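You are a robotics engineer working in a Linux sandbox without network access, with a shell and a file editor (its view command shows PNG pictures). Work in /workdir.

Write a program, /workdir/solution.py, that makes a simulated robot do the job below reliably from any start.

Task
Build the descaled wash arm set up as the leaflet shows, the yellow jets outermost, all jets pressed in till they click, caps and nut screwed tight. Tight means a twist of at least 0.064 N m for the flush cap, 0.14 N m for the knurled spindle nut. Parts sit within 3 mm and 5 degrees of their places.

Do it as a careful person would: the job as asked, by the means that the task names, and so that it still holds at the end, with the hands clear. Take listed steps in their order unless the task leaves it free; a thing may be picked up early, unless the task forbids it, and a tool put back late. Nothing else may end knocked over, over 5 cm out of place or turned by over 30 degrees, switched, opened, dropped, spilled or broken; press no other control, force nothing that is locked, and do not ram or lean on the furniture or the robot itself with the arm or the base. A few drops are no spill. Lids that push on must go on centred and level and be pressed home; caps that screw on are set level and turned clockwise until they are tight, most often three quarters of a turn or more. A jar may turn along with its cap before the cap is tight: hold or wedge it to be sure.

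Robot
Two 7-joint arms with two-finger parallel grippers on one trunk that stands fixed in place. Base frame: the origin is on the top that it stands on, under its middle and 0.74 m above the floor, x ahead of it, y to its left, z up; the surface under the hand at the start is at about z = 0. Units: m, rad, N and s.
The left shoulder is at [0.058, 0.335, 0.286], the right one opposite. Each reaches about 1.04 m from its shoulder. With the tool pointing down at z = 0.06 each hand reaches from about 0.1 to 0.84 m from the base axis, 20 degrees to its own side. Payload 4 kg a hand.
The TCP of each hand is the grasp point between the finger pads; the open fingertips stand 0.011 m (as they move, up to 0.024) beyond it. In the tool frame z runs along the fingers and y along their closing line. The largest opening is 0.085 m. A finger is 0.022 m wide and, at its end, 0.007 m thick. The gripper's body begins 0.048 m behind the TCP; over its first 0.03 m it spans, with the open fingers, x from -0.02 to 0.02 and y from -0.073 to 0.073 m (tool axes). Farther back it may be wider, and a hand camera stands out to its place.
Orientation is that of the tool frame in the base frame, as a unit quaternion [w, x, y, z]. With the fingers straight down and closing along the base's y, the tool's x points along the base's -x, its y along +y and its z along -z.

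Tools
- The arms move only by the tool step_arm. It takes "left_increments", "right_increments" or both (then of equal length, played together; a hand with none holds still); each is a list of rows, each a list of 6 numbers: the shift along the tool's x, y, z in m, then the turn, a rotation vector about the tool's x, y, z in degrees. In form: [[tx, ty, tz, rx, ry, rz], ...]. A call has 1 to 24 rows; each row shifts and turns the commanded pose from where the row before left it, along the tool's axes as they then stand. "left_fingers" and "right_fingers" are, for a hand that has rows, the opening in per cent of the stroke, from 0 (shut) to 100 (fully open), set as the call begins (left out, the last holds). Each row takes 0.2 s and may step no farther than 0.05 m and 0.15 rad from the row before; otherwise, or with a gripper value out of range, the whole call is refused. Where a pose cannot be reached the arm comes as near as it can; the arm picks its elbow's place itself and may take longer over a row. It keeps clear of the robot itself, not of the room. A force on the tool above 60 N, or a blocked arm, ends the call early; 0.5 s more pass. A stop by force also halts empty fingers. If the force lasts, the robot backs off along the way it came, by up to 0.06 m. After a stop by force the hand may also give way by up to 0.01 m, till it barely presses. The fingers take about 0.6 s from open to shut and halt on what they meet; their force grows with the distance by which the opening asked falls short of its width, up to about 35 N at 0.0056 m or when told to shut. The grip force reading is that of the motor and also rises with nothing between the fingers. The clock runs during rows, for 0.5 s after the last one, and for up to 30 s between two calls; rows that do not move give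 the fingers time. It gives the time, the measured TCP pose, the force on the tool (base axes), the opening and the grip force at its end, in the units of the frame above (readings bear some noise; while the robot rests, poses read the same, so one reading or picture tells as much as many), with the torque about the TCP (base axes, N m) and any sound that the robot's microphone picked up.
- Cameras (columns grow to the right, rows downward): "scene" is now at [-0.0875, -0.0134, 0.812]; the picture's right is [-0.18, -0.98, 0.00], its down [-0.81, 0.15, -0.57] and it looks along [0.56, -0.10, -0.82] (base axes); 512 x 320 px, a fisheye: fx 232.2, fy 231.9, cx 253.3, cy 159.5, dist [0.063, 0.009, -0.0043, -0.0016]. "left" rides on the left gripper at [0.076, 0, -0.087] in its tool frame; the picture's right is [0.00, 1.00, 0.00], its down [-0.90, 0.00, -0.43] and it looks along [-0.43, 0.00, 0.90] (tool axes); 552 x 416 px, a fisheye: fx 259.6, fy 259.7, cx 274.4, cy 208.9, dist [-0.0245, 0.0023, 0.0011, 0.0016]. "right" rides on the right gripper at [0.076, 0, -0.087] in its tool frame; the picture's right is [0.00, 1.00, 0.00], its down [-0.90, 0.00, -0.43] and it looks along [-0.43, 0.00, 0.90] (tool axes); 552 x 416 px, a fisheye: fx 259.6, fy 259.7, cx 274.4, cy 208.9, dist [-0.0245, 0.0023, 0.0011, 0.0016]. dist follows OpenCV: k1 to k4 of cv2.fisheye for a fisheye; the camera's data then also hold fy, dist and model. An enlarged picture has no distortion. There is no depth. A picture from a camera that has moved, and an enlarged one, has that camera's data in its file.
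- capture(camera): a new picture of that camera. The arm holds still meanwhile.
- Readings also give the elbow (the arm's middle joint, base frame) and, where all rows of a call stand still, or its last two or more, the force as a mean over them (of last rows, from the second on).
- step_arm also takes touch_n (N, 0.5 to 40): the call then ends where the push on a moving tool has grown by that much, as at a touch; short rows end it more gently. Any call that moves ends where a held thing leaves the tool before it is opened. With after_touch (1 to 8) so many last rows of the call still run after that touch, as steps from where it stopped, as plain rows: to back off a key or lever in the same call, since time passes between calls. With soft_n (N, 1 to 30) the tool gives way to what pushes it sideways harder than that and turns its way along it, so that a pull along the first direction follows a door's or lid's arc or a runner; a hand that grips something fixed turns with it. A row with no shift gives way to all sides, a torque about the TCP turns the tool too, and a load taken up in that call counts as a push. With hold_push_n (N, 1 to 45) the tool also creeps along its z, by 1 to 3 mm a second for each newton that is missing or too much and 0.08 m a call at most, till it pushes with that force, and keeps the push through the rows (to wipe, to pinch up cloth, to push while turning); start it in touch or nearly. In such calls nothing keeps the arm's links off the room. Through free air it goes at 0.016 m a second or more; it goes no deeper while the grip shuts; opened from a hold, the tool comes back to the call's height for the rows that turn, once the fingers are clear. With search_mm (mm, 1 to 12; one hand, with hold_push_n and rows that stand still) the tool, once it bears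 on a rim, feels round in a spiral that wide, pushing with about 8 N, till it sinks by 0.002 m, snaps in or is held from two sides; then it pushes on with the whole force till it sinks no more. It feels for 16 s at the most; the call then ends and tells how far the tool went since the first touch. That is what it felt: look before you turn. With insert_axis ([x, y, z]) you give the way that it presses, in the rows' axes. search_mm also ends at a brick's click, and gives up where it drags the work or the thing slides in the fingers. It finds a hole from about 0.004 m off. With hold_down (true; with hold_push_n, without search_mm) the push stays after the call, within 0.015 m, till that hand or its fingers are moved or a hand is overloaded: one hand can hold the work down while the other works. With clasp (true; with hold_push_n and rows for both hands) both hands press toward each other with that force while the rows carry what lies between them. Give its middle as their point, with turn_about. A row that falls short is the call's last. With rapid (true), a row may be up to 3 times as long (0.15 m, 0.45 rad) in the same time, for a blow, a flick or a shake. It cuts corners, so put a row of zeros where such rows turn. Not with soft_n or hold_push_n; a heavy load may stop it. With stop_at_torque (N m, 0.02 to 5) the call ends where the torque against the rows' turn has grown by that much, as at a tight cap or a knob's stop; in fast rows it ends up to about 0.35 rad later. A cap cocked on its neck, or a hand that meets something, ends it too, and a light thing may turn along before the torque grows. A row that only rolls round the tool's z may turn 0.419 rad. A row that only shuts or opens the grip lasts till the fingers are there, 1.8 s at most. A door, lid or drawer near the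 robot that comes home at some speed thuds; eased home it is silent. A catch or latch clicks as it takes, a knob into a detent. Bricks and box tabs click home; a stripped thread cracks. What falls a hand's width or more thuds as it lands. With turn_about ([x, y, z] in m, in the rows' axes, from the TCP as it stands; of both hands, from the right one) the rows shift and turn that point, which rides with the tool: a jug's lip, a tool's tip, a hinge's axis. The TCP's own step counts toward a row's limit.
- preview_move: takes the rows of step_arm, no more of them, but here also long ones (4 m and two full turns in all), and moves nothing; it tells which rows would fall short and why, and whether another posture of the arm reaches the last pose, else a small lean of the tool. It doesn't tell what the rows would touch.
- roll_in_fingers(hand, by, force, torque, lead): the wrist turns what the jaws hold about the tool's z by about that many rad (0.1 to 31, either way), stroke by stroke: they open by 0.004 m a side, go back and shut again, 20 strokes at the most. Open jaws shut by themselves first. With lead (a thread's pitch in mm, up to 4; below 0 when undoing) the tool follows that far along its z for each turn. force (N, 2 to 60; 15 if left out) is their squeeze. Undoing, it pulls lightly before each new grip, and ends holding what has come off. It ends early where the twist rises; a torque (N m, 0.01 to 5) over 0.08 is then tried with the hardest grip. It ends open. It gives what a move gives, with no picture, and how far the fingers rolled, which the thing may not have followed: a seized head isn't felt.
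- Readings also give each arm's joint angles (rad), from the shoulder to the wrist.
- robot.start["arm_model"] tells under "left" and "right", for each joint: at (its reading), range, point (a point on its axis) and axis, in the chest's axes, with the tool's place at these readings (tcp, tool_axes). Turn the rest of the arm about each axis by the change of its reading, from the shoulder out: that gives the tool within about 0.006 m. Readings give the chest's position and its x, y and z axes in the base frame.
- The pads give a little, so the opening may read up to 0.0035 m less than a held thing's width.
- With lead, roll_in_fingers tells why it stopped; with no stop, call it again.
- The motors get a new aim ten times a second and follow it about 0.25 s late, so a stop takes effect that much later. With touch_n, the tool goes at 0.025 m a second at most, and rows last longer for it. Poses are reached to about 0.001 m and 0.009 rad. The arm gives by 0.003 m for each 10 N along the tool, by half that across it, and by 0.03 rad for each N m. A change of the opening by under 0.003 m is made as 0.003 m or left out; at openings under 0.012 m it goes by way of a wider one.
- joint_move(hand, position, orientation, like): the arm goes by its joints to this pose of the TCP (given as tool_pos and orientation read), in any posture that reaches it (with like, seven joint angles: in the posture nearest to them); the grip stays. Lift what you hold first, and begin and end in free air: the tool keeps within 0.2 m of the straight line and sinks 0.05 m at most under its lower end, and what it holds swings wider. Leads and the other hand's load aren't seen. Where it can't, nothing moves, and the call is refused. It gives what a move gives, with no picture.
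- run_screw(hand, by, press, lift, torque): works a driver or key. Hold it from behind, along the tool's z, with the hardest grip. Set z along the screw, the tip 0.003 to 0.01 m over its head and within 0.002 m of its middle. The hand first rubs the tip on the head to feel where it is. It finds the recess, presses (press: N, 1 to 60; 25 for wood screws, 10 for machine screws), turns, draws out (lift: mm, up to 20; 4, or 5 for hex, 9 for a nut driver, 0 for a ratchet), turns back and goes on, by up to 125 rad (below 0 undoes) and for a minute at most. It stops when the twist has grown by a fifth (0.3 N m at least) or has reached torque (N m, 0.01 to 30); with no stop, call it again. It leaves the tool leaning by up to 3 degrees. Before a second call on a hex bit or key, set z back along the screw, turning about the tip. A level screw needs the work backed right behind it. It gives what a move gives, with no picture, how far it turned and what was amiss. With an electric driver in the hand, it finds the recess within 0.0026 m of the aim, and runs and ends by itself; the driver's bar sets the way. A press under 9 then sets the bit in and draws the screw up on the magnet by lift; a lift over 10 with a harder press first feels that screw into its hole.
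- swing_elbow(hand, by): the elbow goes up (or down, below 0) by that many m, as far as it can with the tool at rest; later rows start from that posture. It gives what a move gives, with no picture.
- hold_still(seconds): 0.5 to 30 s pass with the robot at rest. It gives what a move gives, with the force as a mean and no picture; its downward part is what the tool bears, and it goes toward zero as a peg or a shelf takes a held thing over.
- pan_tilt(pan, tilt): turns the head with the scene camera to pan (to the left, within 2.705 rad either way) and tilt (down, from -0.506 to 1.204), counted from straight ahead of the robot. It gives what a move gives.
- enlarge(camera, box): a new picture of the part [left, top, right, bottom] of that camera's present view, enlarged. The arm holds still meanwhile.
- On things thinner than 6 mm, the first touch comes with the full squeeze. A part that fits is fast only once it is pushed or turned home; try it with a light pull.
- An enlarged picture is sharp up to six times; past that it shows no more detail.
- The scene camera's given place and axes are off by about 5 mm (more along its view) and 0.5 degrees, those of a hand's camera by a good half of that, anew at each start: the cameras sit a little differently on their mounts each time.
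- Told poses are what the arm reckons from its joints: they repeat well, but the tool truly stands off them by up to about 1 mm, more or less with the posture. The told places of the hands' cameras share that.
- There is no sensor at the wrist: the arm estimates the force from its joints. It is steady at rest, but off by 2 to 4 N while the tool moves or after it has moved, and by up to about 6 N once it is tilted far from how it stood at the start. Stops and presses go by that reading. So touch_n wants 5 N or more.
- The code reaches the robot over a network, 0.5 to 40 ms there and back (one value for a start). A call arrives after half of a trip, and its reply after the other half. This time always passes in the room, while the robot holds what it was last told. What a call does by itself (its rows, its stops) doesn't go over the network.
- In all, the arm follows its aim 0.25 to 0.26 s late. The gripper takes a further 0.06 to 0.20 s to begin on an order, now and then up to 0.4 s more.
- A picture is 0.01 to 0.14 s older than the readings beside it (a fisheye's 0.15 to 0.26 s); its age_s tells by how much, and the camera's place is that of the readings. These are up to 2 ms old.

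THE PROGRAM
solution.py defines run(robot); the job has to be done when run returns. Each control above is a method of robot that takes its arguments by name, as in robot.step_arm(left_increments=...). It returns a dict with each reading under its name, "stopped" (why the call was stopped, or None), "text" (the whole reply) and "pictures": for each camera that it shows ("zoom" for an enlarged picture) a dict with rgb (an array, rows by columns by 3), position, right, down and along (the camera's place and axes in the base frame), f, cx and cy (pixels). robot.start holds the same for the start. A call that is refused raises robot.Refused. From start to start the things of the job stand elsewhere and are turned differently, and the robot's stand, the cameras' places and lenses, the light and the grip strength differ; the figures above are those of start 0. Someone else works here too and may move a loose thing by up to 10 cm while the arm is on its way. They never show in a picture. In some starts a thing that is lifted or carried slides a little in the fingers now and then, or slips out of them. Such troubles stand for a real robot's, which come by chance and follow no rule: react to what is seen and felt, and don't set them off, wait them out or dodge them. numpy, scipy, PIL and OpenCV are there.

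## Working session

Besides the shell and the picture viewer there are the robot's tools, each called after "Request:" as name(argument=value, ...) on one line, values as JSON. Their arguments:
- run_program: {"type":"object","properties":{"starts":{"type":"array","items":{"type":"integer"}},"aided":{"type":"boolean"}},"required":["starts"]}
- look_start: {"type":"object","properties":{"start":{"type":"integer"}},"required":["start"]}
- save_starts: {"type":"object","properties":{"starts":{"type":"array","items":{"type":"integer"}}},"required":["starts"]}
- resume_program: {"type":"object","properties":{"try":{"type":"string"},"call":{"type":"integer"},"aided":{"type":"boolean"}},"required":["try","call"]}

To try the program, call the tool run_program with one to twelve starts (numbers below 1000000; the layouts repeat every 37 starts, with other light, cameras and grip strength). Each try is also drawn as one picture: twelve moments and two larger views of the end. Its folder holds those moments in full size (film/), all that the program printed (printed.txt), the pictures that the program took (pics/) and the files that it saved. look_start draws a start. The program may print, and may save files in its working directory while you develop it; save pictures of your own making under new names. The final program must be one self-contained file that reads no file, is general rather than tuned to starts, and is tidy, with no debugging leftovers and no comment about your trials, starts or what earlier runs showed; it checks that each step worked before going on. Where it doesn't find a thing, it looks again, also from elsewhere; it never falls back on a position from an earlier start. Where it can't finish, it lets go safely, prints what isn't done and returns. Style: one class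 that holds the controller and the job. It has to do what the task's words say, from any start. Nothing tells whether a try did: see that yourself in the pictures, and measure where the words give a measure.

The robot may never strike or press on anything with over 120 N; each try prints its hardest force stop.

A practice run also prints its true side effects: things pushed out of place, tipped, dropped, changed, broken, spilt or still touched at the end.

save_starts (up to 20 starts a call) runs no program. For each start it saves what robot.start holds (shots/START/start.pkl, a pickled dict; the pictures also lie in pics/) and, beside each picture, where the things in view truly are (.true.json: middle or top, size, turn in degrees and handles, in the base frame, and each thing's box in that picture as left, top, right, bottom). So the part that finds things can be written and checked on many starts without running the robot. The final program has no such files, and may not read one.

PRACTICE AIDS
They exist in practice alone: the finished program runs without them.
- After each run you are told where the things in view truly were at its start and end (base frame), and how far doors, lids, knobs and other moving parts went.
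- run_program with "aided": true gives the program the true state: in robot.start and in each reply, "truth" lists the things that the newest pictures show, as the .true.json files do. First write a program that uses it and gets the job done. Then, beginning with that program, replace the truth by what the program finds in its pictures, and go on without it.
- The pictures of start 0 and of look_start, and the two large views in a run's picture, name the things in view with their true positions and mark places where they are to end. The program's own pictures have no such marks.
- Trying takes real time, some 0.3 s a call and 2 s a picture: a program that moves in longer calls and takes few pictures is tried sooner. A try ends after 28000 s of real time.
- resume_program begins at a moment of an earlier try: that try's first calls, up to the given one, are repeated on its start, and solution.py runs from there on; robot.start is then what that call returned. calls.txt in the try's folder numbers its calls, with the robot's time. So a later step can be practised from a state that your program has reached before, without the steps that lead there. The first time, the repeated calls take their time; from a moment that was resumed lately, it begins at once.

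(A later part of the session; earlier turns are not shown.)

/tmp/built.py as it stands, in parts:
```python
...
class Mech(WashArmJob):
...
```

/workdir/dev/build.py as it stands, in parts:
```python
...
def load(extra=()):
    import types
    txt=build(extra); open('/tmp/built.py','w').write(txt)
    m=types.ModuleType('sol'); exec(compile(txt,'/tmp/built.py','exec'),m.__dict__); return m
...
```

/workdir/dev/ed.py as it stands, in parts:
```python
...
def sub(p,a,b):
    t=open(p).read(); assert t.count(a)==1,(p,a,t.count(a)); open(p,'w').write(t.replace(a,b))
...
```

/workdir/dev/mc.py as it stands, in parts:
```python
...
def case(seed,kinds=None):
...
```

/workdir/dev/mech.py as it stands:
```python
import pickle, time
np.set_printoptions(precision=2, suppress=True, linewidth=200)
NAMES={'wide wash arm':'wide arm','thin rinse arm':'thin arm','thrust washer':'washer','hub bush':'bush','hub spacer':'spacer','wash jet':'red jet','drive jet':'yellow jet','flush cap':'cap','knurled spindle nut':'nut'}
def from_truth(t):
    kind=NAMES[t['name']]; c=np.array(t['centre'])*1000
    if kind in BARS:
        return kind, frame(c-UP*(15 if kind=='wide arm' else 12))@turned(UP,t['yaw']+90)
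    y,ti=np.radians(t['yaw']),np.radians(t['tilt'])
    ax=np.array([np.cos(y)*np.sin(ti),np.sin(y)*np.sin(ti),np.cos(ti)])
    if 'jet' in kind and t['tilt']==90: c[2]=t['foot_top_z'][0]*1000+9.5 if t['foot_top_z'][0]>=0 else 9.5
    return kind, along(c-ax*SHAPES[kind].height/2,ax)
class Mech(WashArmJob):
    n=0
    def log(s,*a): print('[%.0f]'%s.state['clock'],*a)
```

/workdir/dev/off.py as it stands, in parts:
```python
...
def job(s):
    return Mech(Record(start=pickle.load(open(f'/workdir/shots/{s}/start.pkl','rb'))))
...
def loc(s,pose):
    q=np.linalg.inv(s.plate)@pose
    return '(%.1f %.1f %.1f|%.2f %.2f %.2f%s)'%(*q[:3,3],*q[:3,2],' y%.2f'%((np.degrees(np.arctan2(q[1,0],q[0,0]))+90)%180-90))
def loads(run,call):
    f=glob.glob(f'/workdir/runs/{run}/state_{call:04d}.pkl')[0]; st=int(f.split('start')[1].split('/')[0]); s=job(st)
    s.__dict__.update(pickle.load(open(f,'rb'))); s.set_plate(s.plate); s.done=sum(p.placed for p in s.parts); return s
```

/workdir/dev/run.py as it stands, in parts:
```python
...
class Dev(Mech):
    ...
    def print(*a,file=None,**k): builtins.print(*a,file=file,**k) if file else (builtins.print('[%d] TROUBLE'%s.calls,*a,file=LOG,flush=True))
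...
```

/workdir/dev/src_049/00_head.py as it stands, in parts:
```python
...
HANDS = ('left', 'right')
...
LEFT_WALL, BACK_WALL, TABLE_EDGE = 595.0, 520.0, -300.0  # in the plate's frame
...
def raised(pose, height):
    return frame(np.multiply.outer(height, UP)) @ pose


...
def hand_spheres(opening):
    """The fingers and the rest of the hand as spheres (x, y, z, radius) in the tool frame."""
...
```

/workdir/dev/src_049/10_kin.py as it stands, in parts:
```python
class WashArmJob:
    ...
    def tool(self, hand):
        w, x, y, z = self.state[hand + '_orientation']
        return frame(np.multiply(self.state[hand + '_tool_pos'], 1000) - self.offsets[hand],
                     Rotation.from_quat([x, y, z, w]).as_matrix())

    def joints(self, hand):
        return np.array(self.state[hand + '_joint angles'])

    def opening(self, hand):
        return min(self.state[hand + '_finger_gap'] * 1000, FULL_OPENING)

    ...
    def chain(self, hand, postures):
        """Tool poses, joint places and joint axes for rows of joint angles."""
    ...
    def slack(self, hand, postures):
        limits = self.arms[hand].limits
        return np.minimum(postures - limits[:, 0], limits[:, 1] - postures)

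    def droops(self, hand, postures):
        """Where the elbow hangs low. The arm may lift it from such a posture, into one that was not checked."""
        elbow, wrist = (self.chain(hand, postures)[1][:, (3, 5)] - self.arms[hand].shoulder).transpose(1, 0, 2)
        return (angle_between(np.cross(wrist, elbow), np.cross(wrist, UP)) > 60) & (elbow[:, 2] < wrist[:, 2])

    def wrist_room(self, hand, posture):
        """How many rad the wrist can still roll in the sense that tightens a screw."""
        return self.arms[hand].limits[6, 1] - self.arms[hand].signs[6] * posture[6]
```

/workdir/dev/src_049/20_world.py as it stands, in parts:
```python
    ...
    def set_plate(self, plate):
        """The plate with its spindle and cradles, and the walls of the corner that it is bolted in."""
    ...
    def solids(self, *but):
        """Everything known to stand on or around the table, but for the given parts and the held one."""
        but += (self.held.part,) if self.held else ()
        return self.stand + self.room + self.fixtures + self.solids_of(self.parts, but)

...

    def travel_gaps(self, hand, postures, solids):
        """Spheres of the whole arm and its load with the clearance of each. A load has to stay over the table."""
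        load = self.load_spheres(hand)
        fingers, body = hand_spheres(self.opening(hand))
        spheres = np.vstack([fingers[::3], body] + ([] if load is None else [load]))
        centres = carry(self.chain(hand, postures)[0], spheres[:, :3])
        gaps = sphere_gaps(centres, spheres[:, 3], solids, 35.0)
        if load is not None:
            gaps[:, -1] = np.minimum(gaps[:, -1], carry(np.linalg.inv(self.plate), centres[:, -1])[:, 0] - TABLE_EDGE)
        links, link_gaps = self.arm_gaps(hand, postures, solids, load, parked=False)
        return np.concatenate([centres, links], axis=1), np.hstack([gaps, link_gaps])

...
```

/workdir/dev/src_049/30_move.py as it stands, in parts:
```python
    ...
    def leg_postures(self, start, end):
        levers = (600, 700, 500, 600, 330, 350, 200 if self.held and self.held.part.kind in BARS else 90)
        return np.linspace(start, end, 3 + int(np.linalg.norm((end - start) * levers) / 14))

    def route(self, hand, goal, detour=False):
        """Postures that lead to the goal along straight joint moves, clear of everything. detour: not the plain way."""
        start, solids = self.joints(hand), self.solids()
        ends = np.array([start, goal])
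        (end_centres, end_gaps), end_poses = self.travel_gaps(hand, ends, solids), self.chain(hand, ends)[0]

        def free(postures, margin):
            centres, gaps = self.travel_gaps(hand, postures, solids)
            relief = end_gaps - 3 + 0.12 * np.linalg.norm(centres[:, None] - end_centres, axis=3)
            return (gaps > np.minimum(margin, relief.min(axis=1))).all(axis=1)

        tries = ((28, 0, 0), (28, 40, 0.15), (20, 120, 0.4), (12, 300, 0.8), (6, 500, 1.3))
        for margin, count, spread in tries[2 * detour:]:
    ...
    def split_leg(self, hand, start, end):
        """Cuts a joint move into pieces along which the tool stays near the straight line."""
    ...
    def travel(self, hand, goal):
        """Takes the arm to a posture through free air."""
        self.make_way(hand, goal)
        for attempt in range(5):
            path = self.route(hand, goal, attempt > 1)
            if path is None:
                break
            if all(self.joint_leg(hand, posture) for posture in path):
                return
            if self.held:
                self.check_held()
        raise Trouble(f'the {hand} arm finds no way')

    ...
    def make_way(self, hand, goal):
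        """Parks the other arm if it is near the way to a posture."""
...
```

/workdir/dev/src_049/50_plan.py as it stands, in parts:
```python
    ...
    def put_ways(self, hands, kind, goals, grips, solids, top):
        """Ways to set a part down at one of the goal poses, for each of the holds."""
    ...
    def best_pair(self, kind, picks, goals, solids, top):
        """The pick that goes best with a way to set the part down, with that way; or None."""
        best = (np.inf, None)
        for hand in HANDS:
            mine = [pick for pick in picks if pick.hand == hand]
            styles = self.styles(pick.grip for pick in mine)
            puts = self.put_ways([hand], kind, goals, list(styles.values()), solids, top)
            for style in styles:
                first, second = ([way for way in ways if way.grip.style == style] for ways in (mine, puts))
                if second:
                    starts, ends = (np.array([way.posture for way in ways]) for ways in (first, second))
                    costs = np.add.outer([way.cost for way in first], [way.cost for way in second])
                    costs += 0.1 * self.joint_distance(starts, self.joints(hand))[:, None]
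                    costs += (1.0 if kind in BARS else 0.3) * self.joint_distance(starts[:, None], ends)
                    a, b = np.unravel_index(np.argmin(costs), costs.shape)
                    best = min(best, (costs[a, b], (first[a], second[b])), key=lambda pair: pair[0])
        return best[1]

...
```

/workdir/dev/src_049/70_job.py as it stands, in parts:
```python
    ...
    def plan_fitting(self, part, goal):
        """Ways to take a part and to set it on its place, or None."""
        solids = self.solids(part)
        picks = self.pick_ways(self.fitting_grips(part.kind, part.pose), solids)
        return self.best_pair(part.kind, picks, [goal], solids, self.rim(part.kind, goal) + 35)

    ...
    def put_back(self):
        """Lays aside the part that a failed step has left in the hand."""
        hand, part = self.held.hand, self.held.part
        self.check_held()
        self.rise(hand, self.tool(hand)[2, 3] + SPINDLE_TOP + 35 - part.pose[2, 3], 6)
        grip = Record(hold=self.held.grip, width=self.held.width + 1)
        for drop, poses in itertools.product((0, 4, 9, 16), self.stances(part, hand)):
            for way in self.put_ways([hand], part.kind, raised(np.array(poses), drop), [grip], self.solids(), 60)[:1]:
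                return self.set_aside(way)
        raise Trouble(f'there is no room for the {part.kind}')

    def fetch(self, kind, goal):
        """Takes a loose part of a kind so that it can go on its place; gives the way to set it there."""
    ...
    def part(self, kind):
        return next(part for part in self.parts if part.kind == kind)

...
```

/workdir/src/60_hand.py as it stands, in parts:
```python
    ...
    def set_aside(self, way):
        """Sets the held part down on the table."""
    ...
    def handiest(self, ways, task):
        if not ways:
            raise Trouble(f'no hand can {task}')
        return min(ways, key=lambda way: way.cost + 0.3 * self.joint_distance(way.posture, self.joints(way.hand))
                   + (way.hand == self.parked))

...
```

```bash
cd /workdir; sed -n '/^\[418/,/^\[470/p' runs/053_start135/log.txt | cut -c1-260 | head -60
cat > /tmp/a.py <<'E'
from off import *
for f in sorted(glob.glob('/workdir/runs/053_start135/noroute_*.pkl'))[:3]:
    d=pickle.load(open(f,'rb')); s=job(135); s.__dict__.update(d); s.set_plate(s.plate)
    h=d['hand_']; g=d['goal_']; q=s.joints(h)
    print(f,h,'q',q,'goal',g,'other',s.joints(HANDS[h=='left']),'parked',s.parked)
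    print('limits',s.arms[h].limits.T)
    ends=np.array([q,g])
    print('slack',s.slack(h,ends),'droops',s.droops(h,ends))
    c,gp=s.travel_gaps(h,ends,s.solids())
    for k in range(2):
        o=np.argsort(gp[k])[:6]; print(' gaps',o,gp[k][o],c[k][o[0]],len(gp[k]))
    P,pl,_=s.chain(h,ends); print('tool',loc(s,P[0]),P[0][:3,3],loc(s,P[1]),P[1][:3,3]); print(pl[0]); print(pl[1]); print('plate',s.plate)
    for det in (False,True):
        t=time.time(); r=s.route(h,g,det); print(det,r and len(r),time.time()-t)
E
./pp /tmp/a.py
```

```text
[418 774] measure bush True sup 0.80 v[70, 71] (-0.1 0.6 43.6|-0.01 -0.01 1.00 y-0.00) TRUE (0.6 0.6 44.5|0.00 0.00 1.00 y0.07)[0.044, 0.071]
[418 774] === STEP red jet (-0.6 -51.6 59.0|0.00 0.00 1.00 y0.00) cpu 70
[418 774] take red jet right (64, 1, True) open 35.0 cost 5.2 (152.4 -393.7 19.7|-0.63 -0.53 -0.57 y29.44)
[434 800]    hover fit 0.70 [72] [ 0.35 -0.07 -0.07] gap 18.5
[434 800] NOROUTE right [2.449, -0.97, -2.496, 2.461, -1.382, 1.52, -2.854] [0.13310635410967134, 0.9567191832383896, -0.3123202699585812, 1.717505948091174, -0.5875356681833082, 1.328513171785839, -0.5398168140536137] False
[434] TROUBLE fitting the red jet: the right arm finds no way
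[435 807] NOROUTE right [2.838, -0.904, -1.848, 2.436, -1.175, 1.958, -3.06] [0.08367442843324766, 0.552326963286012, 0.40959419220958754, 2.205239494271555, -1.4550402943296723, 0.5172965218666624, 2.1044197357551444] False
[435] TROUBLE fitting the red jet: the right arm finds no way
[435 807] NOROUTE right [2.838, -0.904, -1.848, 2.436, -1.175, 1.958, -3.06] [-0.15215928860696373, 0.6035286419945775, 0.4596556209941087, 2.0962290290187937, -1.2747268923330113, 0.6700262281790698, 2.147184041893286] False
[435] TROUBLE fitting the red jet: the right arm finds no way
[435 807] NOROUTE right [2.838, -0.904, -1.848, 2.436, -1.175, 1.958, -3.06] [-0.5006293432475145, 0.6716522973465924, 0.04869207677157025, 1.8406656688651135, -0.7171719234397743, 0.7771359189849649, 2.145738599968281] False
[435] TROUBLE fitting the red jet: the right arm finds no way
[435 807] NOROUTE right [2.838, -0.904, -1.848, 2.436, -1.175, 1.958, -3.06] [-0.05028215586771784, 0.5877502066465353, -0.4320488768095699, 2.1663841509950887, 1.4352885695879614, 0.5560268329034785, -2.114258614895984] False
[435] TROUBLE fitting the red jet: the right arm finds no way
[435 807] NOROUTE right [2.838, -0.904, -1.848, 2.436, -1.175, 1.958, -3.06] [-0.20869591953557626, 0.606154273682946, 0.08907344259961404, 2.002379077915125, -0.9149310204076085, 0.629387953284543, 2.1088926256398386] False
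[435] TROUBLE fitting the red jet: the right arm finds no way
[435 807] NOROUTE right [2.838, -0.904, -1.848, 2.436, -1.175, 1.958, -3.06] [0.30363015339047283, 0.6264687067960517, -0.07673447711948937, 1.9567725706882322, 0.8525083834754453, 0.6714974626577066, -2.1210004992736065] False
[435] TROUBLE fitting the red jet: the right arm finds no way
[435 807] NOROUTE right [2.838, -0.904, -1.848, 2.436, -1.175, 1.958, -3.06] [0.8916027524623005, 0.6188810904073244, -0.041276758375807784, 1.9719767198435991, 0.6035845501401315, 0.8356884546172637, -2.4477017087379176] False
[435] TROUBLE fitting the red jet: the right arm finds no way
[443 846] LEG right [0.501, 0.009, -0.78, 0.264, 0.222, -0.204, -2.419] [0.338, 0.0, 0.398, 0.296, 0.214, 0.12, -2.247] now [-0.119, 0.01, -0.07, 0.286, 0.239, 0.12, -2.262] other [-1.796, 0.311, 1.223, 1.295, -0.014, 1.607, -2.419]
[450 856]    grip sup 0.73 v[73] 1 moved [0.51 0.57 0.99] [ 0.05 -0.05 -0.11] (132.3 -471.2 34.0|0.50 0.87 0.00 y-58.88) TRUE (150.4 -466.7 30.5|-0.87 0.50 0.00 y-29.93)[0.021, 0.048]
[454 860]    lower to 14.5 left -0.1 (133.9 -471.5 14.4|0.50 0.87 -0.00 y-61.24) F [2.4 1.2 2.6] 
[455 862]    lower to 8.5 left 0.5 (133.4 -471.4 9.0|0.50 0.87 -0.00 y-61.24) F [2.2 0.8 2.5] 
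[464 877] measure red jet True sup 0.69 v[74, 75] (133.3 -471.7 9.5|0.49 0.87 0.00 y-82.22) TRUE (151.4 -467.7 9.5|-0.87 0.50 0.00 y-29.93)[-0.004, 0.023]
[465 880] === STEP red jet (-0.6 -51.6 59.0|0.00 0.00 1.00 y0.00) cpu 87
[465 880] take red jet right (45, 0, True) open 35.0 cost 1.9 (219.2 -407.4 9.9|-0.12 -0.99 -0.02 y68.17)
[474 897]    hover fit 0.79 [76] [-0.05 -0.16 -0.17] gap 18.7
[480 909]    grip sup 0.74 v[77] 1 moved [ 0.64 -0.03  0.3 ] [-0.04  0.15 -0.04] (23.9 -75.6 92.7|0.00 -0.01 1.00 y-45.00) TRUE (23.5 -76.2 93.0|0.01 -0.01 1.00 y-44.93)[0.092, 0.119]
[483 912]    base 0.76 (-0.0 0.6 38.1|0.00 0.00 1.00 y0.06) spin (0.0 -51.4 59.1|0.00 0.00 1.00 y-44.94)
[484 913]    lower to 73.0 left -1.0 (0.5 -51.7 72.0|0.00 -0.00 1.00 y-44.81) F [ 0.7 -0.8  0.3] 
[488 918]    lower to 62.0 left 0.1 (-0.2 -51.6 62.1|-0.00 -0.00 1.00 y-44.77) F [ 0.  -0.7 -0.2] 
[489 920]    lower to 58.0 left 2.7 (-0.1 -51.4 60.7|-0.00 -0.00 1.00 y-44.77) F [ 0.6 -0.1  0.5] stop
[510 944] TEXT heard: snap
[513 948] pressed True 95.6:1 94.2:1 92.9:1 90.7:1 89.4:1 87.0:2 85.1:6 85.1:8 85.0:10 85.0:15 84.9:19 84.8:24 84.9:26 83.9:30
[519 959] measure red jet True sup 0.81 v[78, 79] (-0.5 -51.6 58.8|0.00 -0.00 1.00 y0.00) TRUE (-0.4 -52.4 59.0|0.00 0.00 1.00 y0.07)[0.059, 0.085]
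[519 959] === STEP red jet (-0.7 52.4 59.0|0.00 0.00 1.00 y0.00) cpu 88
[519 959] take red jet right (45, 0, True) open 35.0 cost 2.1 (133.3 -471.7 9.5|0.49 0.87 0.00 y-82.22)
[531 977]    hover fit 0.81 [80] [ 0.55 -0.19 -0.01] gap 18.7
[537 989]    grip sup 0.78 v[81] 1 moved [1.85 0.16 0.17] [ 0.04 -0.25  0.05] (32.3 52.5 94.2|-0.00 -0.00 1.00 y-0.12) TRUE (32.5 51.6 94.0|0.00 0.00 1.00 y0.07)[0.094, 0.12]
[540 991]    base 0.70 (-1.0 0.6 38.1|0.00 0.00 1.00 y0.03) spin (-1.0 52.6 59.1|0.00 0.00 1.00 y0.03)
[541 993]    lower to 73.0 left -1.0 (-0.5 51.8 72.0|0.01 0.00 1.00 y0.45) F [ 1.4 -0.4  1.1] 
[545 998]    lower to 62.0 left 0.3 (-0.7 52.7 62.3|0.01 0.00 1.00 y-0.10) F [2.1 0.5 0.5] 
[546 999]    lower to 58.0 left 2.4 (-0.9 53.4 60.4|0.01 -0.00 1.00 y-0.14) F [ 1.9 -0.6  5. ] 
[568 1021] TEXT heard: snap
[571 1026] pressed True 94.6:0 95.0:0 93.0:1 91.0:2 89.7:1 87.4:3 86.5:3 85.4:4 85.3:9 85.2:13 85.1:15 85.1:19 84.7:22 84.0:25
[578 1042] measure red jet True sup 0.79 v[82, 83] (-0.7 52.4 58.8|-0.00 0.00 1.00 y0.00) TRUE (0.5 51.6 59.0|0.00 0.00 1.00 y0.07)[0.059, 0.085]
Traceback (most recent call last):
  File "solution.py", line 2115, in run
    s.run(); w='DONE' if s.done==16 else 'FAILED %d'%s.done; s.log(w,'cpu %.0f'%(time.process_time()-s.t0)); builtins.print(w)
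    ~~~~~^^
  File "solution.py", line 1976, in run
    self.persevere(f'fitting the {kind}', 10, lambda: self.install(kind, self.goal(y, z)))
    ~~~~~~~~~~~~~~^^^^^^^^^^^^^^^^^^^^^^^^^^^^^^^^^^^^^^^^^^^^^^^^^^^^^^^^^^^^^^^^^^^^^^^^
  File "solution.py", line 2026, in persevere
    Mech.persevere(s,task,*a)
    ~~~~~~~~~~~~~~^^^^^^^^^^^
  File "solution.py", line 1947, in persevere
    return action()
  File "solution.py", line 1976, in <lambda>
/workdir/runs/053_start135/noroute_0434.pkl right q [ 2.45 -0.97 -2.5   2.46 -1.38  1.52 -2.85] goal [ 0.13  0.96 -0.31  1.72 -0.59  1.33 -0.54] other [-1.8   0.31  1.22  1.3  -0.01  1.61 -2.42] parked left
limits [[-3.05 -2.2  -3.05  0.03 -3.05 -2.04 -3.05]
 [ 3.05  2.2   3.05  2.53  3.05  2.04  3.05]]
slack [[0.61 1.23 0.56 0.07 1.67 0.52 0.2 ]
 [2.92 1.24 2.74 0.81 2.47 0.71 2.51]] droops [False False]
 gaps [0 1 2 3 4 5] [35. 35. 35. 35. 35. 35.] [ 406.64 -384.76   76.36] 109
 gaps [89 20 18 12 19 17] [29.39 29.9  32.01 32.34 33.59 34.27] [258.43 -21.08 115.93] 109
tool (128.4 -414.6 93.4|0.66 0.56 -0.50 y40.07) [ 387.35 -384.37   93.43] (17.9 -62.3 127.3|-0.78 0.45 -0.44 y-29.93) [277.27 -31.94 127.27]
[[  60.39 -329.49  157.19]
 [  63.83 -325.34  285.49]
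 [ 201.48 -431.27  404.51]
 [ 339.91 -539.49  520.27]
 [ 237.21 -550.21  339.08]
 [ 182.6  -557.    248.57]
 [ 293.41 -463.73  164.64]]
[[  60.39 -329.49  157.19]
 [  61.1  -334.82  285.49]
 [ 232.47 -318.31  406.71]
 [ 400.9  -289.65  529.53]
 [ 477.98 -209.26  353.22]
 [ 518.1  -171.27  262.84]
 [ 387.87  -95.84  189.54]]
plate [[  1.     0.     0.   259.42]
 [ -0.     1.    -0.    30.4 ]
 [ -0.     0.     1.     0.  ]
 [  0.     0.     0.     1.  ]]
False None 2.459031105041504
True None 2.4519412517547607
/workdir/runs/053_start135/noroute_0435.pkl right q [ 2.84 -0.9  -1.85  2.44 -1.18  1.96 -3.06] goal [ 0.89  0.62 -0.04  1.97  0.6   0.84 -2.45] other [-1.8   0.31  1.22  1.29 -0.01  1.61 -2.42] parked left
limits [[-3.05 -2.2  -3.05  0.03 -3.05 -2.04 -3.05]
 [ 3.05  2.2   3.05  2.53  3.05  2.04  3.05]]
slack [[ 0.22  1.3   1.21  0.09  1.88  0.08 -0.01]
 [ 2.16  1.58  3.01  0.56  2.45  1.21  0.61]] droops [False False]
 gaps [0 1 2 3 4 5] [35. 35. 35. 35. 35. 35.] [ 406.93 -385.07  172.35] 109
 gaps [89  0  2  1  4  5] [34.19 35.   35.   35.   35.   35.  ] [ 379.24 -129.74   60.  ] 109
tool (128.7 -414.9 189.4|0.66 0.56 -0.50 y39.97) [ 387.64 -384.69  189.41] (114.4 -150.3 81.8|0.22 -0.38 -0.90 y-59.85) [ 373.62 -120.02   81.8 ]
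[[  60.39 -329.49  157.19]
 [  62.   -324.35  285.49]
 [ 221.69 -367.7   415.7 ]
 [ 383.55 -416.54  540.97]
 [ 251.7  -509.68  408.94]
 [ 182.67 -557.34  344.24]
 [ 293.61 -464.05  260.49]]
[[  60.39 -329.49  157.19]
 [  64.58 -332.87  285.49]
 [ 146.26 -241.84  456.89]
 [ 217.79 -143.1   628.37]
 [ 274.99  -49.47  451.01]
 [ 306.52   -3.9   360.74]
 [ 342.7   -66.7   209.84]]
plate [[  1.     0.     0.   259.42]
 [ -0.     1.    -0.    30.4 ]
 [ -0.     0.     1.     0.  ]
 [  0.     0.     0.     1.  ]]
False None 0.596747875213623
True 10 0.5813753604888916
```

```bash
cd /workdir; tail -12 runs/053_start135/log.txt | cut -c1-200
cat > /tmp/a.py <<'E'
from off import *
f='/workdir/runs/053_start135/noroute_0434.pkl'
d=pickle.load(open(f,'rb')); s=job(135); s.__dict__.update(d); s.set_plate(s.plate)
h=d['hand_']; g=d['goal_']; q=s.joints(h); solids=s.solids()
ends=np.array([q,g])
for bend in (1,.75,.5,.15):
    n=ends*(1,0,1,bend,1,bend,1)
    for name,a,b in (('start->',q,n[0]),('mid',n[0],n[1]),('->goal',n[1],g)):
        leg=s.leg_postures(a,b); c,gp=s.travel_gaps(h,leg,solids); k=np.unravel_index(np.argmin(gp),gp.shape)
        sp=np.array(s.split_leg(h,a,b))
        print(bend,name,len(leg),'min gap %.1f'%gp.min(),k,c[k],'droops',s.droops(h,sp), s.droops(h,leg).mean())
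print(len(hand_spheres(20)[0][::3]),len(hand_spheres(20)[1]))
E
./pp /tmp/a.py
```

```text
    Mech.persevere(s,task,*a)
    ~~~~~~~~~~~~~~^^^^^^^^^^^
  File "solution.py", line 1947, in persevere
    return action()
  File "solution.py", line 1976, in <lambda>
    self.persevere(f'fitting the {kind}', 10, lambda: self.install(kind, self.goal(y, z)))
                                                      ~~~~~~~~~~~~^^^^^^^^^^^^^^^^^^^^^^^
  File "solution.py", line 2123, in install
    if s.done>=5: raise RuntimeError('enough')
                  ^^^^^^^^^^^^^^^^^^^^^^^^^^^^
RuntimeError: enough
[581 1050] FAILED
1 start-> 51 min gap 35.0 (np.int64(0), np.int64(0)) [ 406.64 -384.76   76.36] droops [False] 0.0
1 mid 135 min gap -254.7 (np.int64(79), np.int64(89)) [-295.64 -332.52  363.9 ] droops [False False False False] 0.0
1 ->goal 50 min gap 28.8 (np.int64(47), np.int64(89)) [264.81 -20.23 125.32] droops [False] 0.0
0.75 start-> 59 min gap 35.0 (np.int64(0), np.int64(0)) [ 406.64 -384.76   76.36] droops [False] 0.0
0.75 mid 133 min gap -428.6 (np.int64(68), np.int64(89)) [-469.54 -319.25  547.31] droops [False False False False] 0.0
0.75 ->goal 54 min gap 27.2 (np.int64(51), np.int64(89)) [274.26 -16.61 121.06] droops [False] 0.0
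0.5 start-> 77 min gap 35.0 (np.int64(0), np.int64(0)) [ 406.64 -384.76   76.36] droops [False False] 0.0
0.5 mid 132 min gap -472.1 (np.int64(62), np.int64(89)) [-513.1  -342.73  883.85] droops [False False False False] 0.0
0.5 ->goal 65 min gap 27.0 (np.int64(63), np.int64(89)) [269.06 -17.71 116.36] droops [False False] 0.0
0.15 start-> 109 min gap 35.0 (np.int64(0), np.int64(0)) [ 406.64 -384.76   76.36] droops [False False False] 0.0
0.15 mid 131 min gap -134.1 (np.int64(60), np.int64(89)) [-175.05 -338.46 1303.11] droops [False False False False] 0.0
0.15 ->goal 86 min gap 12.9 (np.int64(63), np.int64(81)) [630.65 -51.51 282.68] droops [False False False False] 0.0
21 68
```

```bash
cd /workdir; cat dev/mc.py; ls mc | head; nproc; cat dev/legs.py
```

```text
"""Offline Monte Carlo of the fetch planner. usage: mc.py first last out [kinds]"""
from off import *
import sys, os
FILES=[f for f in sorted(glob.glob('/workdir/runs/0[34]*/state_*.pkl')) if os.path.exists('/workdir/shots/%s/start.pkl'%f.split('start')[1].split('/')[0])]
class Sim(Mech):
    moves=0
    def take(s,part,way): s.attempt=way; s.held=Record(hand=way.hand,part=part,grip=None,pinched=way.grip.style[0]=='pinch'); s.trace.append('%s:%s'%(part.kind,way.grip.style))
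    def approach(s,way): s.attempt=way
    def settle(s,*a): pass
    def aim(s,*a): pass
    def over(s,*a): pass
    def lower(s,*a): pass
    def release(s,way):
        p=s.held.part; s.held=None; s.moves+=1
        pose=way.spin
        if abs(pose[2,2])<0.5:
            pose=frame(pose[:3,3]+np.append(s.rng.normal(0,1.5,2),0),turned(UP,s.rng.normal(0,3))[:3,:3]@pose[:3,:3])
        p.pose=pose; s.trace.append('->'+loc(s,pose))
    def locate(s,*a,**k): pass
    def search(s,*a,**k): pass
def case(seed,kinds=None):
    rng=np.random.default_rng(seed)
    while True:
        f=FILES[rng.integers(len(FILES))]; st=int(f.split('start')[1].split('/')[0]); d=pickle.load(open(f,'rb'))
        done=sum(p.placed for p in d['parts'])
        if done<16 and STEPS[done][0] in SHAPES and (not kinds or STEPS[done][0] in kinds) and any(p.kind==STEPS[done][0] and not p.placed for p in d['parts']): break
    s=Sim(Record(start=pickle.load(open(f'/workdir/shots/{st}/start.pkl','rb')))); s.__dict__.update(d); s.set_plate(s.plate); s.done=done; s.rng=rng; s.trace=[]
    s.fixtures=[relax(s.fixtures[0])]+s.fixtures[1:]
    kind,y,z=STEPS[done]; loose=[p for p in s.parts if p.kind==kind and not p.placed]; part=loose[rng.integers(len(loose))]
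    s.parts=[p for p in s.parts if p is part or not any(p is q for q in loose)]
    sh=SHAPES[kind]; sol=[x for x in s.solids(part) if x.high[2]>1]
    real=[Record(**{**x.__dict__,'half':x.half-(2,0,0)}) if k==0 else x for k,x in enumerate(s.fixtures)]
    sol=[x for x in s.stand+s.room+real+s.solids_of(s.parts,[part]) if x.high[2]>1]
    zs=np.linspace(0,sh.height,8); r,h=np.transpose(sh.profile); around=turned(UP,np.arange(0,360,22.5))[:,:3,0]
    skin=np.vstack([np.interp(q,h,r)*around+q*UP for q in zs]+[sh.rings.reshape(-1,3),np.outer(zs,UP)])
    while True:
        how=rng.choice(['up','down','lie'],p={'washer':(1,0,0),'spacer':(.5,0,.5),'cap':(.35,.35,.3),'nut':(.4,.1,.5),'bush':(.2,.4,.4)}.get(kind,(.05,0,.95)))
        base={'up':np.eye(4),'down':frame(sh.height*UP)@turned(EX,180),'lie':frame((-sh.height/2,0,sh.radius))@turned(EY,90)}[how]
        p=np.array([rng.uniform(-190,330),rng.uniform(-450,450),0]); yaw=rng.uniform(0,360)
        level=rng.choice([0,0,0,5,8.5,10])
        def at(p): return s.plate@frame(p+(0,0,level+0.05))@turned(UP,yaw)@base
        def gap(p): return sphere_gaps(carry(at(p),skin),0,sol).min()
        def held(p): return level==0 or sphere_gaps(carry(s.plate,p+(0,0,level-0.5))[None],0,sol)[0]<0
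        if gap(p)<0 or not held(p): continue
        lp=carry(np.linalg.inv(frame(s.fixtures[0].centre,s.fixtures[0].axes)),carry(s.plate,p))
        if lp[0]>0 and abs(lp[1])<215: continue
        touch=rng.random()<0.4
        if touch:
            step=turned(UP,rng.uniform(0,360))[:3,0]
            for _ in range(150):
                if gap(p+step)<0 or not held(p+step): break
                p=p+step
            else: continue
            if not held(p+step): touch=False
        break
    part.pose=at(p); s.info='%d %s %s %s %s %s'%(seed,f.split('runs/')[1][:-4],kind,how,'TOUCH' if touch else 'free',loc(s,part.pose)); s.target=part
    return s,kind,s.goal(y,z)
def relax(x): return Record(**{**x.__dict__,'half':x.half-(2,0,0)}) if x.half[0]>21.5 else x
def trial(seed,kinds=None):
    s,kind,goal=case(seed,kinds); t=time.time(); ok=False; s.setbacks=[]
    for k in range(2):
        try: s.attempt=None; s.used=[]; s.fetch(kind,goal); ok=True; break
        except Trouble:
            s.setbacks=s.setbacks+[s.attempt] if s.attempt else []
            if not s.moves: break
    return '%s %d %.0fs %s %s'%('ok' if ok else 'FAIL',s.moves,time.time()-t,s.info,' '.join(s.trace[:8]) if not ok or s.moves>2 else '')
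if __name__=='__main__':
    seeds=range(int(sys.argv[1]),int(sys.argv[2])) if sys.argv[1].isdigit() else [int(l.split()[3]) for l in open(sys.argv[1])][int(sys.argv[2])::2]
    with open(sys.argv[3],'w') as out:
        for seed in seeds: print(trial(seed,sys.argv[4:]),file=out,flush=True)
a0.txt
a1.txt
b0.txt
b1.txt
c0.txt
c1.txt
f0.txt
2
import sys
CASES={
22:[('right',[-1.545,0.433,-1.244,2.265,0.576,0.815,0.175],[-1.503,-0.134,-1.793,1.858,0.029,1.011,0.073],[0.625,-0.305,-2.358,1.299,-0.017,1.602,1.515]),
    ('left',[0.632,-0.307,-2.351,1.299,-0.016,1.6,-1.042],[0.353,-0.937,-1.64,1.389,0.887,1.033,-1.803],[0.874,-0.302,2.367,1.306,0.007,1.593,-0.871])],
6:[('right',[0.674,0.286,-0.101,1.401,0.026,1.454,2.368],[1.12,-0.8,-0.748,1.843,1.326,1.781,2.724],[1.449,-0.236,1.066,1.574,0.206,1.677,2.768])],
7:[('right',[1.061,-0.295,-0.429,1.494,0.407,1.531,1.066],[0.763,-0.936,-0.862,1.274,0.514,1.805,1.178],[1.367,0.002,-1.845,1.3,0.007,1.597,-2.468])],
14:[('left',[0.063,0.286,-2.615,1.206,-0.093,1.557,1.161],[-0.63,0.857,-2.913,1.111,-0.242,1.528,0.918],[1.506,-0.321,-1.562,1.3,-0.026,1.602,-0.607])],
10:[('right',[1.288,1.093,1.143,0.18,-1.325,1.892,-1.45],[1.232,0.867,0.449,1.268,-0.506,1.194,-1.31],[-2.351,0.305,0.468,1.3,-0.019,1.602,-1.721])],
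}
def run(robot):
    import glob
    s=Mech(robot)
    st=min(CASES,key=lambda k:np.abs(np.array(pickle.load(open(f'/workdir/shots/{k}/start.pkl','rb'))['left_tool_pos'])-robot.start['left_tool_pos']).sum())
    d=pickle.load(open(sorted(glob.glob(f'/workdir/runs/031_start{st}/state*'))[0],'rb')); s.fixtures=d['fixtures']; s.parts=d['parts']; s.set_plate(d['plate'])
    def go(h,q):
        for k in range(4):
            p=s.route(h,np.array(q),k>0)
            if p and all(s.joint_leg(h,x) for x in p): return True
        return False
    for hand,a,b,o in CASES[st]:
        a,b=np.array(a),np.array(b)
        print('case',hand,go(HANDS[hand=='left'],o),go(hand,a))
        for sh in (1,0.25,0.5,0.75,1,1.25,1.5):
            q=a+sh*(b-a); q0=s.joints(hand); t=s.state['clock']; r=s.joint_leg(hand,q)
            print('  ',sh,r,'moved' if s.state['clock']>t else 'REFUSED',(s.joints(hand)-q).round(2))
            if sh==1 and r: print('back',s.joint_leg(hand,a))
```

```bash
cd /workdir; cat > /tmp/e.py <<'E'
from ed import *
sub('src/10_kin.py','''    def wrist_room(self''','''    def windings(self, hand, postures):
        """By how many whole turns the shoulder is wound up. To undo one, the arm has to swing round its back."""
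        return np.round(postures[:, :3:2] @ self.arms[hand].signs[:3:2] / (2 * np.pi))

    def wrist_room(self''')
sub('src/50_plan.py','''                    a, b = np.unravel_index''','''                    costs += 4 * np.not_equal.outer(self.windings(hand, starts), self.windings(hand, ends))
                    a, b = np.unravel_index''')
sub('src/20_world.py','''    def travel_gaps(self, hand, postures, solids):
        """Spheres of the whole arm and its load with the clearance of each. A load has to stay over the table."""''','''    def travel_gaps(self, hand, postures, solids, edge=TABLE_EDGE):
        """Spheres of the whole arm and its load with the clearance of each. A load has to stay inside the edge."""''')
sub('src/20_world.py','''centres[:, -1])[:, 0] - TABLE_EDGE)''','''centres[:, -1])[:, 0] - edge)''')
sub('src/30_move.py','''    def route(self, hand, goal, detour=False):
        """Postures that lead to the goal along straight joint moves, clear of everything. detour: not the plain way."""''','''    def route(self, hand, goal, detour=False, edge=TABLE_EDGE):
        """Postures that lead to the goal along straight joint moves, clear of everything. detour: not the plain way."""''')
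sub('src/30_move.py','''self.travel_gaps(hand, ends, solids), self''','''self.travel_gaps(hand, ends, solids, edge), self''')
sub('src/30_move.py','''            centres, gaps = self.travel_gaps(hand, postures, solids)
''','''            centres, gaps = self.travel_gaps(hand, postures, solids, edge)
''')
sub('src/30_move.py','''        """Takes the arm to a posture through free air."""
        self.make_way(hand, goal)
        for attempt in range(5):
            path = self.route(hand, goal, attempt > 1)
''','''        """Takes the arm to a posture through free air. A load stays over the table unless there is no such way."""
        self.make_way(hand, goal)
        for attempt in range(5):
            path = self.route(hand, goal, attempt > 1) or self.route(hand, goal, attempt > 1, -math.inf)
''')
sub('src/70_job.py','''            for way in self.put_ways([hand], part.kind, raised(np.array(poses), drop), [grip], self.solids(), 60)[:1]:
                return self.set_aside(way)
''','''            ways = self.put_ways([hand], part.kind, raised(np.array(poses), drop), [grip], self.solids(), 60)
            if ways:
                return self.set_aside(self.handiest(ways, f'lay the {part.kind} aside'))
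''')
E
./pp /tmp/e.py
cat > dev/mc2.py <<'E'
"""Offline Monte Carlo of fetch plus the routes. usage: mc2.py first last out [kinds]"""
import mc
from mc import *
class Sim2(Sim):
    def put(s,hand,q):
        P=s.chain(hand,q[None])[0][0]; x,y,z,w=Rotation.from_matrix(P[:3,:3]).as_quat()
        s.state={**s.state,hand+'_joint angles':list(q),hand+'_tool_pos':list((P[:3,3]+s.offsets[hand])/1000),hand+'_orientation':[w,x,y,z]}
    def joint_leg(s,hand,q,*a):
        if s.held: s.top=max(s.top,s.chain(hand,q[None])[0][0][2,3])
        s.put(hand,q); return True
    top=0
    def route(s,hand,goal,detour=False,edge=TABLE_EDGE):
        r=Mech.route(s,hand,goal,detour,edge)
        if r is None: s.trace.append('NOROUTE%s%s'%('L' if s.held else '', '' if edge==TABLE_EDGE else '2')); s.note=True; s.bad=(hand,s.joints(hand),goal)
        return r
    note=False
    def approach(s,way):
        if s.held and s.windings(way.hand,np.array([s.joints(way.hand),way.posture])).std()>0: s.trace.append('WOUND'); s.note=True
        Mech.approach(s,way)
    def take(s,part,way):
        s.approach(way); s.state={**s.state,way.hand+'_finger_gap':way.grip.width/1000}
        s.held=Record(hand=way.hand,part=part,grip=way.grip.hold,width=way.grip.width,pinched=way.grip.style[0]=='pinch'); s.trace.append('%s:%s'%(part.kind,way.grip.style))
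mc.Sim=Sim2
def trial2(seed,kinds=None):
    s,kind,goal=case(seed,kinds); t=time.time(); ok=False; s.setbacks=[]; s.parked=None
    for k in range(3):
        try:
            s.attempt=None; s.used=[]; way=s.fetch(kind,goal); s.approach(way); ok=True; break
        except Trouble as e:
            s.trace.append(str(e)); s.setbacks=s.setbacks+[s.attempt] if s.attempt else []
            if s.held or not (s.moves or s.attempt): break
    return '%s %d %.0fs %s top%.0f %s'%('ok' if ok else 'FAIL',s.moves,time.time()-t,s.info,s.top,' '.join(s.trace[:12])+(' %s %s %s'%s.bad if hasattr(s,'bad') else '') if not ok or s.moves>2 or s.note else '')
if __name__=='__main__':
    seeds=range(int(sys.argv[1]),int(sys.argv[2])) if sys.argv[1].isdigit() else [int(l.split()[3]) for l in open(sys.argv[1])][int(sys.argv[2])::2]
    with open(sys.argv[3],'w') as out:
        for seed in seeds: print(trial2(seed,sys.argv[4:]),file=out,flush=True)
E
cat > /tmp/a.py <<'E'
from off import *
for f in sorted(glob.glob('/workdir/runs/053_start135/noroute_*.pkl'))[:3]:
    d=pickle.load(open(f,'rb')); s=job(135); s.__dict__.update(d); s.set_plate(s.plate)
    h=d['hand_']; g=d['goal_']; q=s.joints(h)
    print(s.arms[h].signs,s.windings(h,np.array([q,g])))
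    for k in range(3):
        t=time.time(); r=s.route(h,g,False,-math.inf); print(r and len(r),time.time()-t)
        if r: print(np.column_stack([r,s.chain(h,np.array(r))[0][:,:3,3]]))
s=loads('053_start135',418); s.setbacks=[]; goal=s.goal(-52,59)
for p in s.parts:
    if p.kind=='red jet' and not p.placed:
        w=s.plan_fitting(p,goal); print(loc(s,p.pose),w and [(x.hand,x.posture,x.cost,x.grip.style) for x in w])
E
./pp /tmp/a.py
```

```text
[ 1.  1. -1.  1. -1.  1. -1.] [1. 0.]
4 0.19281411170959473
[[   1.86   -0.62   -1.6     2.37   -0.97    1.49   -2.12   41.21 -597.32  172.99]
 [   0.87    0.09   -0.97    2.16   -0.72    1.51   -1.38 -175.98 -250.41  337.1 ]
 [  -0.11    0.81   -0.35    1.95   -0.47    1.54   -0.63  207.79 -145.14  218.75]
 [   0.13    0.96   -0.31    1.72   -0.59    1.33   -0.54  277.27  -31.94  127.27]]
3 0.47382378578186035
[[   1.58   -0.54   -1.64    2.22   -0.95    1.68   -1.81  -23.32 -618.64  239.28]
 [   0.71   -0.12   -0.78    1.98   -0.52    1.84   -0.76  -92.44 -222.32  372.78]
 [   0.13    0.96   -0.31    1.72   -0.59    1.33   -0.54  277.27  -31.94  127.27]]
5 0.6783347129821777
[[   1.72   -0.73   -1.97    2.26   -1.08    1.59   -2.27   94.44 -641.    155.71]
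 [   0.98   -0.48   -1.45    2.05   -0.77    1.65   -1.68 -205.58 -424.69  269.15]
 [   0.25   -0.24   -0.93    1.84   -0.46    1.72   -1.1   -25.13 -117.66  365.3 ]
 [  -0.48    0.     -0.41    1.64   -0.16    1.78   -0.51  286.79 -295.37  391.34]
 [   0.13    0.96   -0.31    1.72   -0.59    1.33   -0.54  277.27  -31.94  127.27]]
[ 1.  1. -1.  1. -1.  1. -1.] [1. 0.]
5 0.18880605697631836
[[   2.5    -0.69   -1.28    2.21   -0.85    1.77   -3.    161.04 -578.76  238.47]
 [   2.16   -0.47   -0.71    1.98   -0.53    1.58   -2.93 -133.78 -461.97  343.38]
 [   1.38   -0.06   -0.44    2.      0.03    1.41   -2.5    18.51 -134.43  288.39]
 [   0.59    0.35   -0.17    2.02    0.6     1.24   -2.08  358.04 -267.92  207.12]
 [   0.89    0.62   -0.04    1.97    0.6     0.84   -2.45  373.62 -120.02   81.8 ]]
4 0.31448793411254883
[[   1.97   -0.45   -1.05    2.16   -0.79    1.85   -2.83  -16.55 -570.97  323.95]
 [   1.54   -0.23   -0.65    2.02   -0.59    1.79   -2.71 -142.62 -360.75  367.61]
 [   1.11    0.     -0.25    1.88   -0.4     1.74   -2.59  -21.51 -144.05  358.47]
 [   0.89    0.62   -0.04    1.97    0.6     0.84   -2.45  373.62 -120.02   81.8 ]]
4 0.15588712692260742
[[   2.47   -0.62   -1.51    1.95   -0.71    1.56   -2.93   98.14 -627.53  238.63]
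 [   1.65   -0.31   -0.82    2.02   -0.12    1.37   -2.62 -122.05 -239.48  304.95]
 [   0.84    0.     -0.14    2.09    0.48    1.18   -2.31  306.53 -198.15  271.09]
 [   0.89    0.62   -0.04    1.97    0.6     0.84   -2.45  373.62 -120.02   81.8 ]]
(55.0 -223.9 9.7|-0.96 0.27 0.00 y76.34) None
(219.2 -407.4 9.9|-0.12 -0.99 -0.02 y68.17) [('right', array([-0.44,  0.85,  0.34,  1.72, -0.91,  1.36, -0.39]), np.float64(1.90906602705838), (45, 0, True)), ('right', array([ 0.1 ,  0.66, -0.38,  2.03, -0.65,  0.91,  2.44]), np.float64(0.5643401551112146), (45, 0, True))]
(255.2 -264.8 9.8|0.48 0.88 -0.01 y61.60) None
(152.4 -393.7 19.7|-0.63 -0.53 -0.57 y29.44) [('right', array([-1.53,  1.02, -0.6 ,  2.46, -1.44,  0.52, -2.97]), np.float64(6.057676582898786), (64, 1, True)), ('right', array([ 0.13,  0.96, -0.31,  1.72, -0.59,  1.33, -0.54]), np.float64(2.662714398180765), (64, 1, True))]
```

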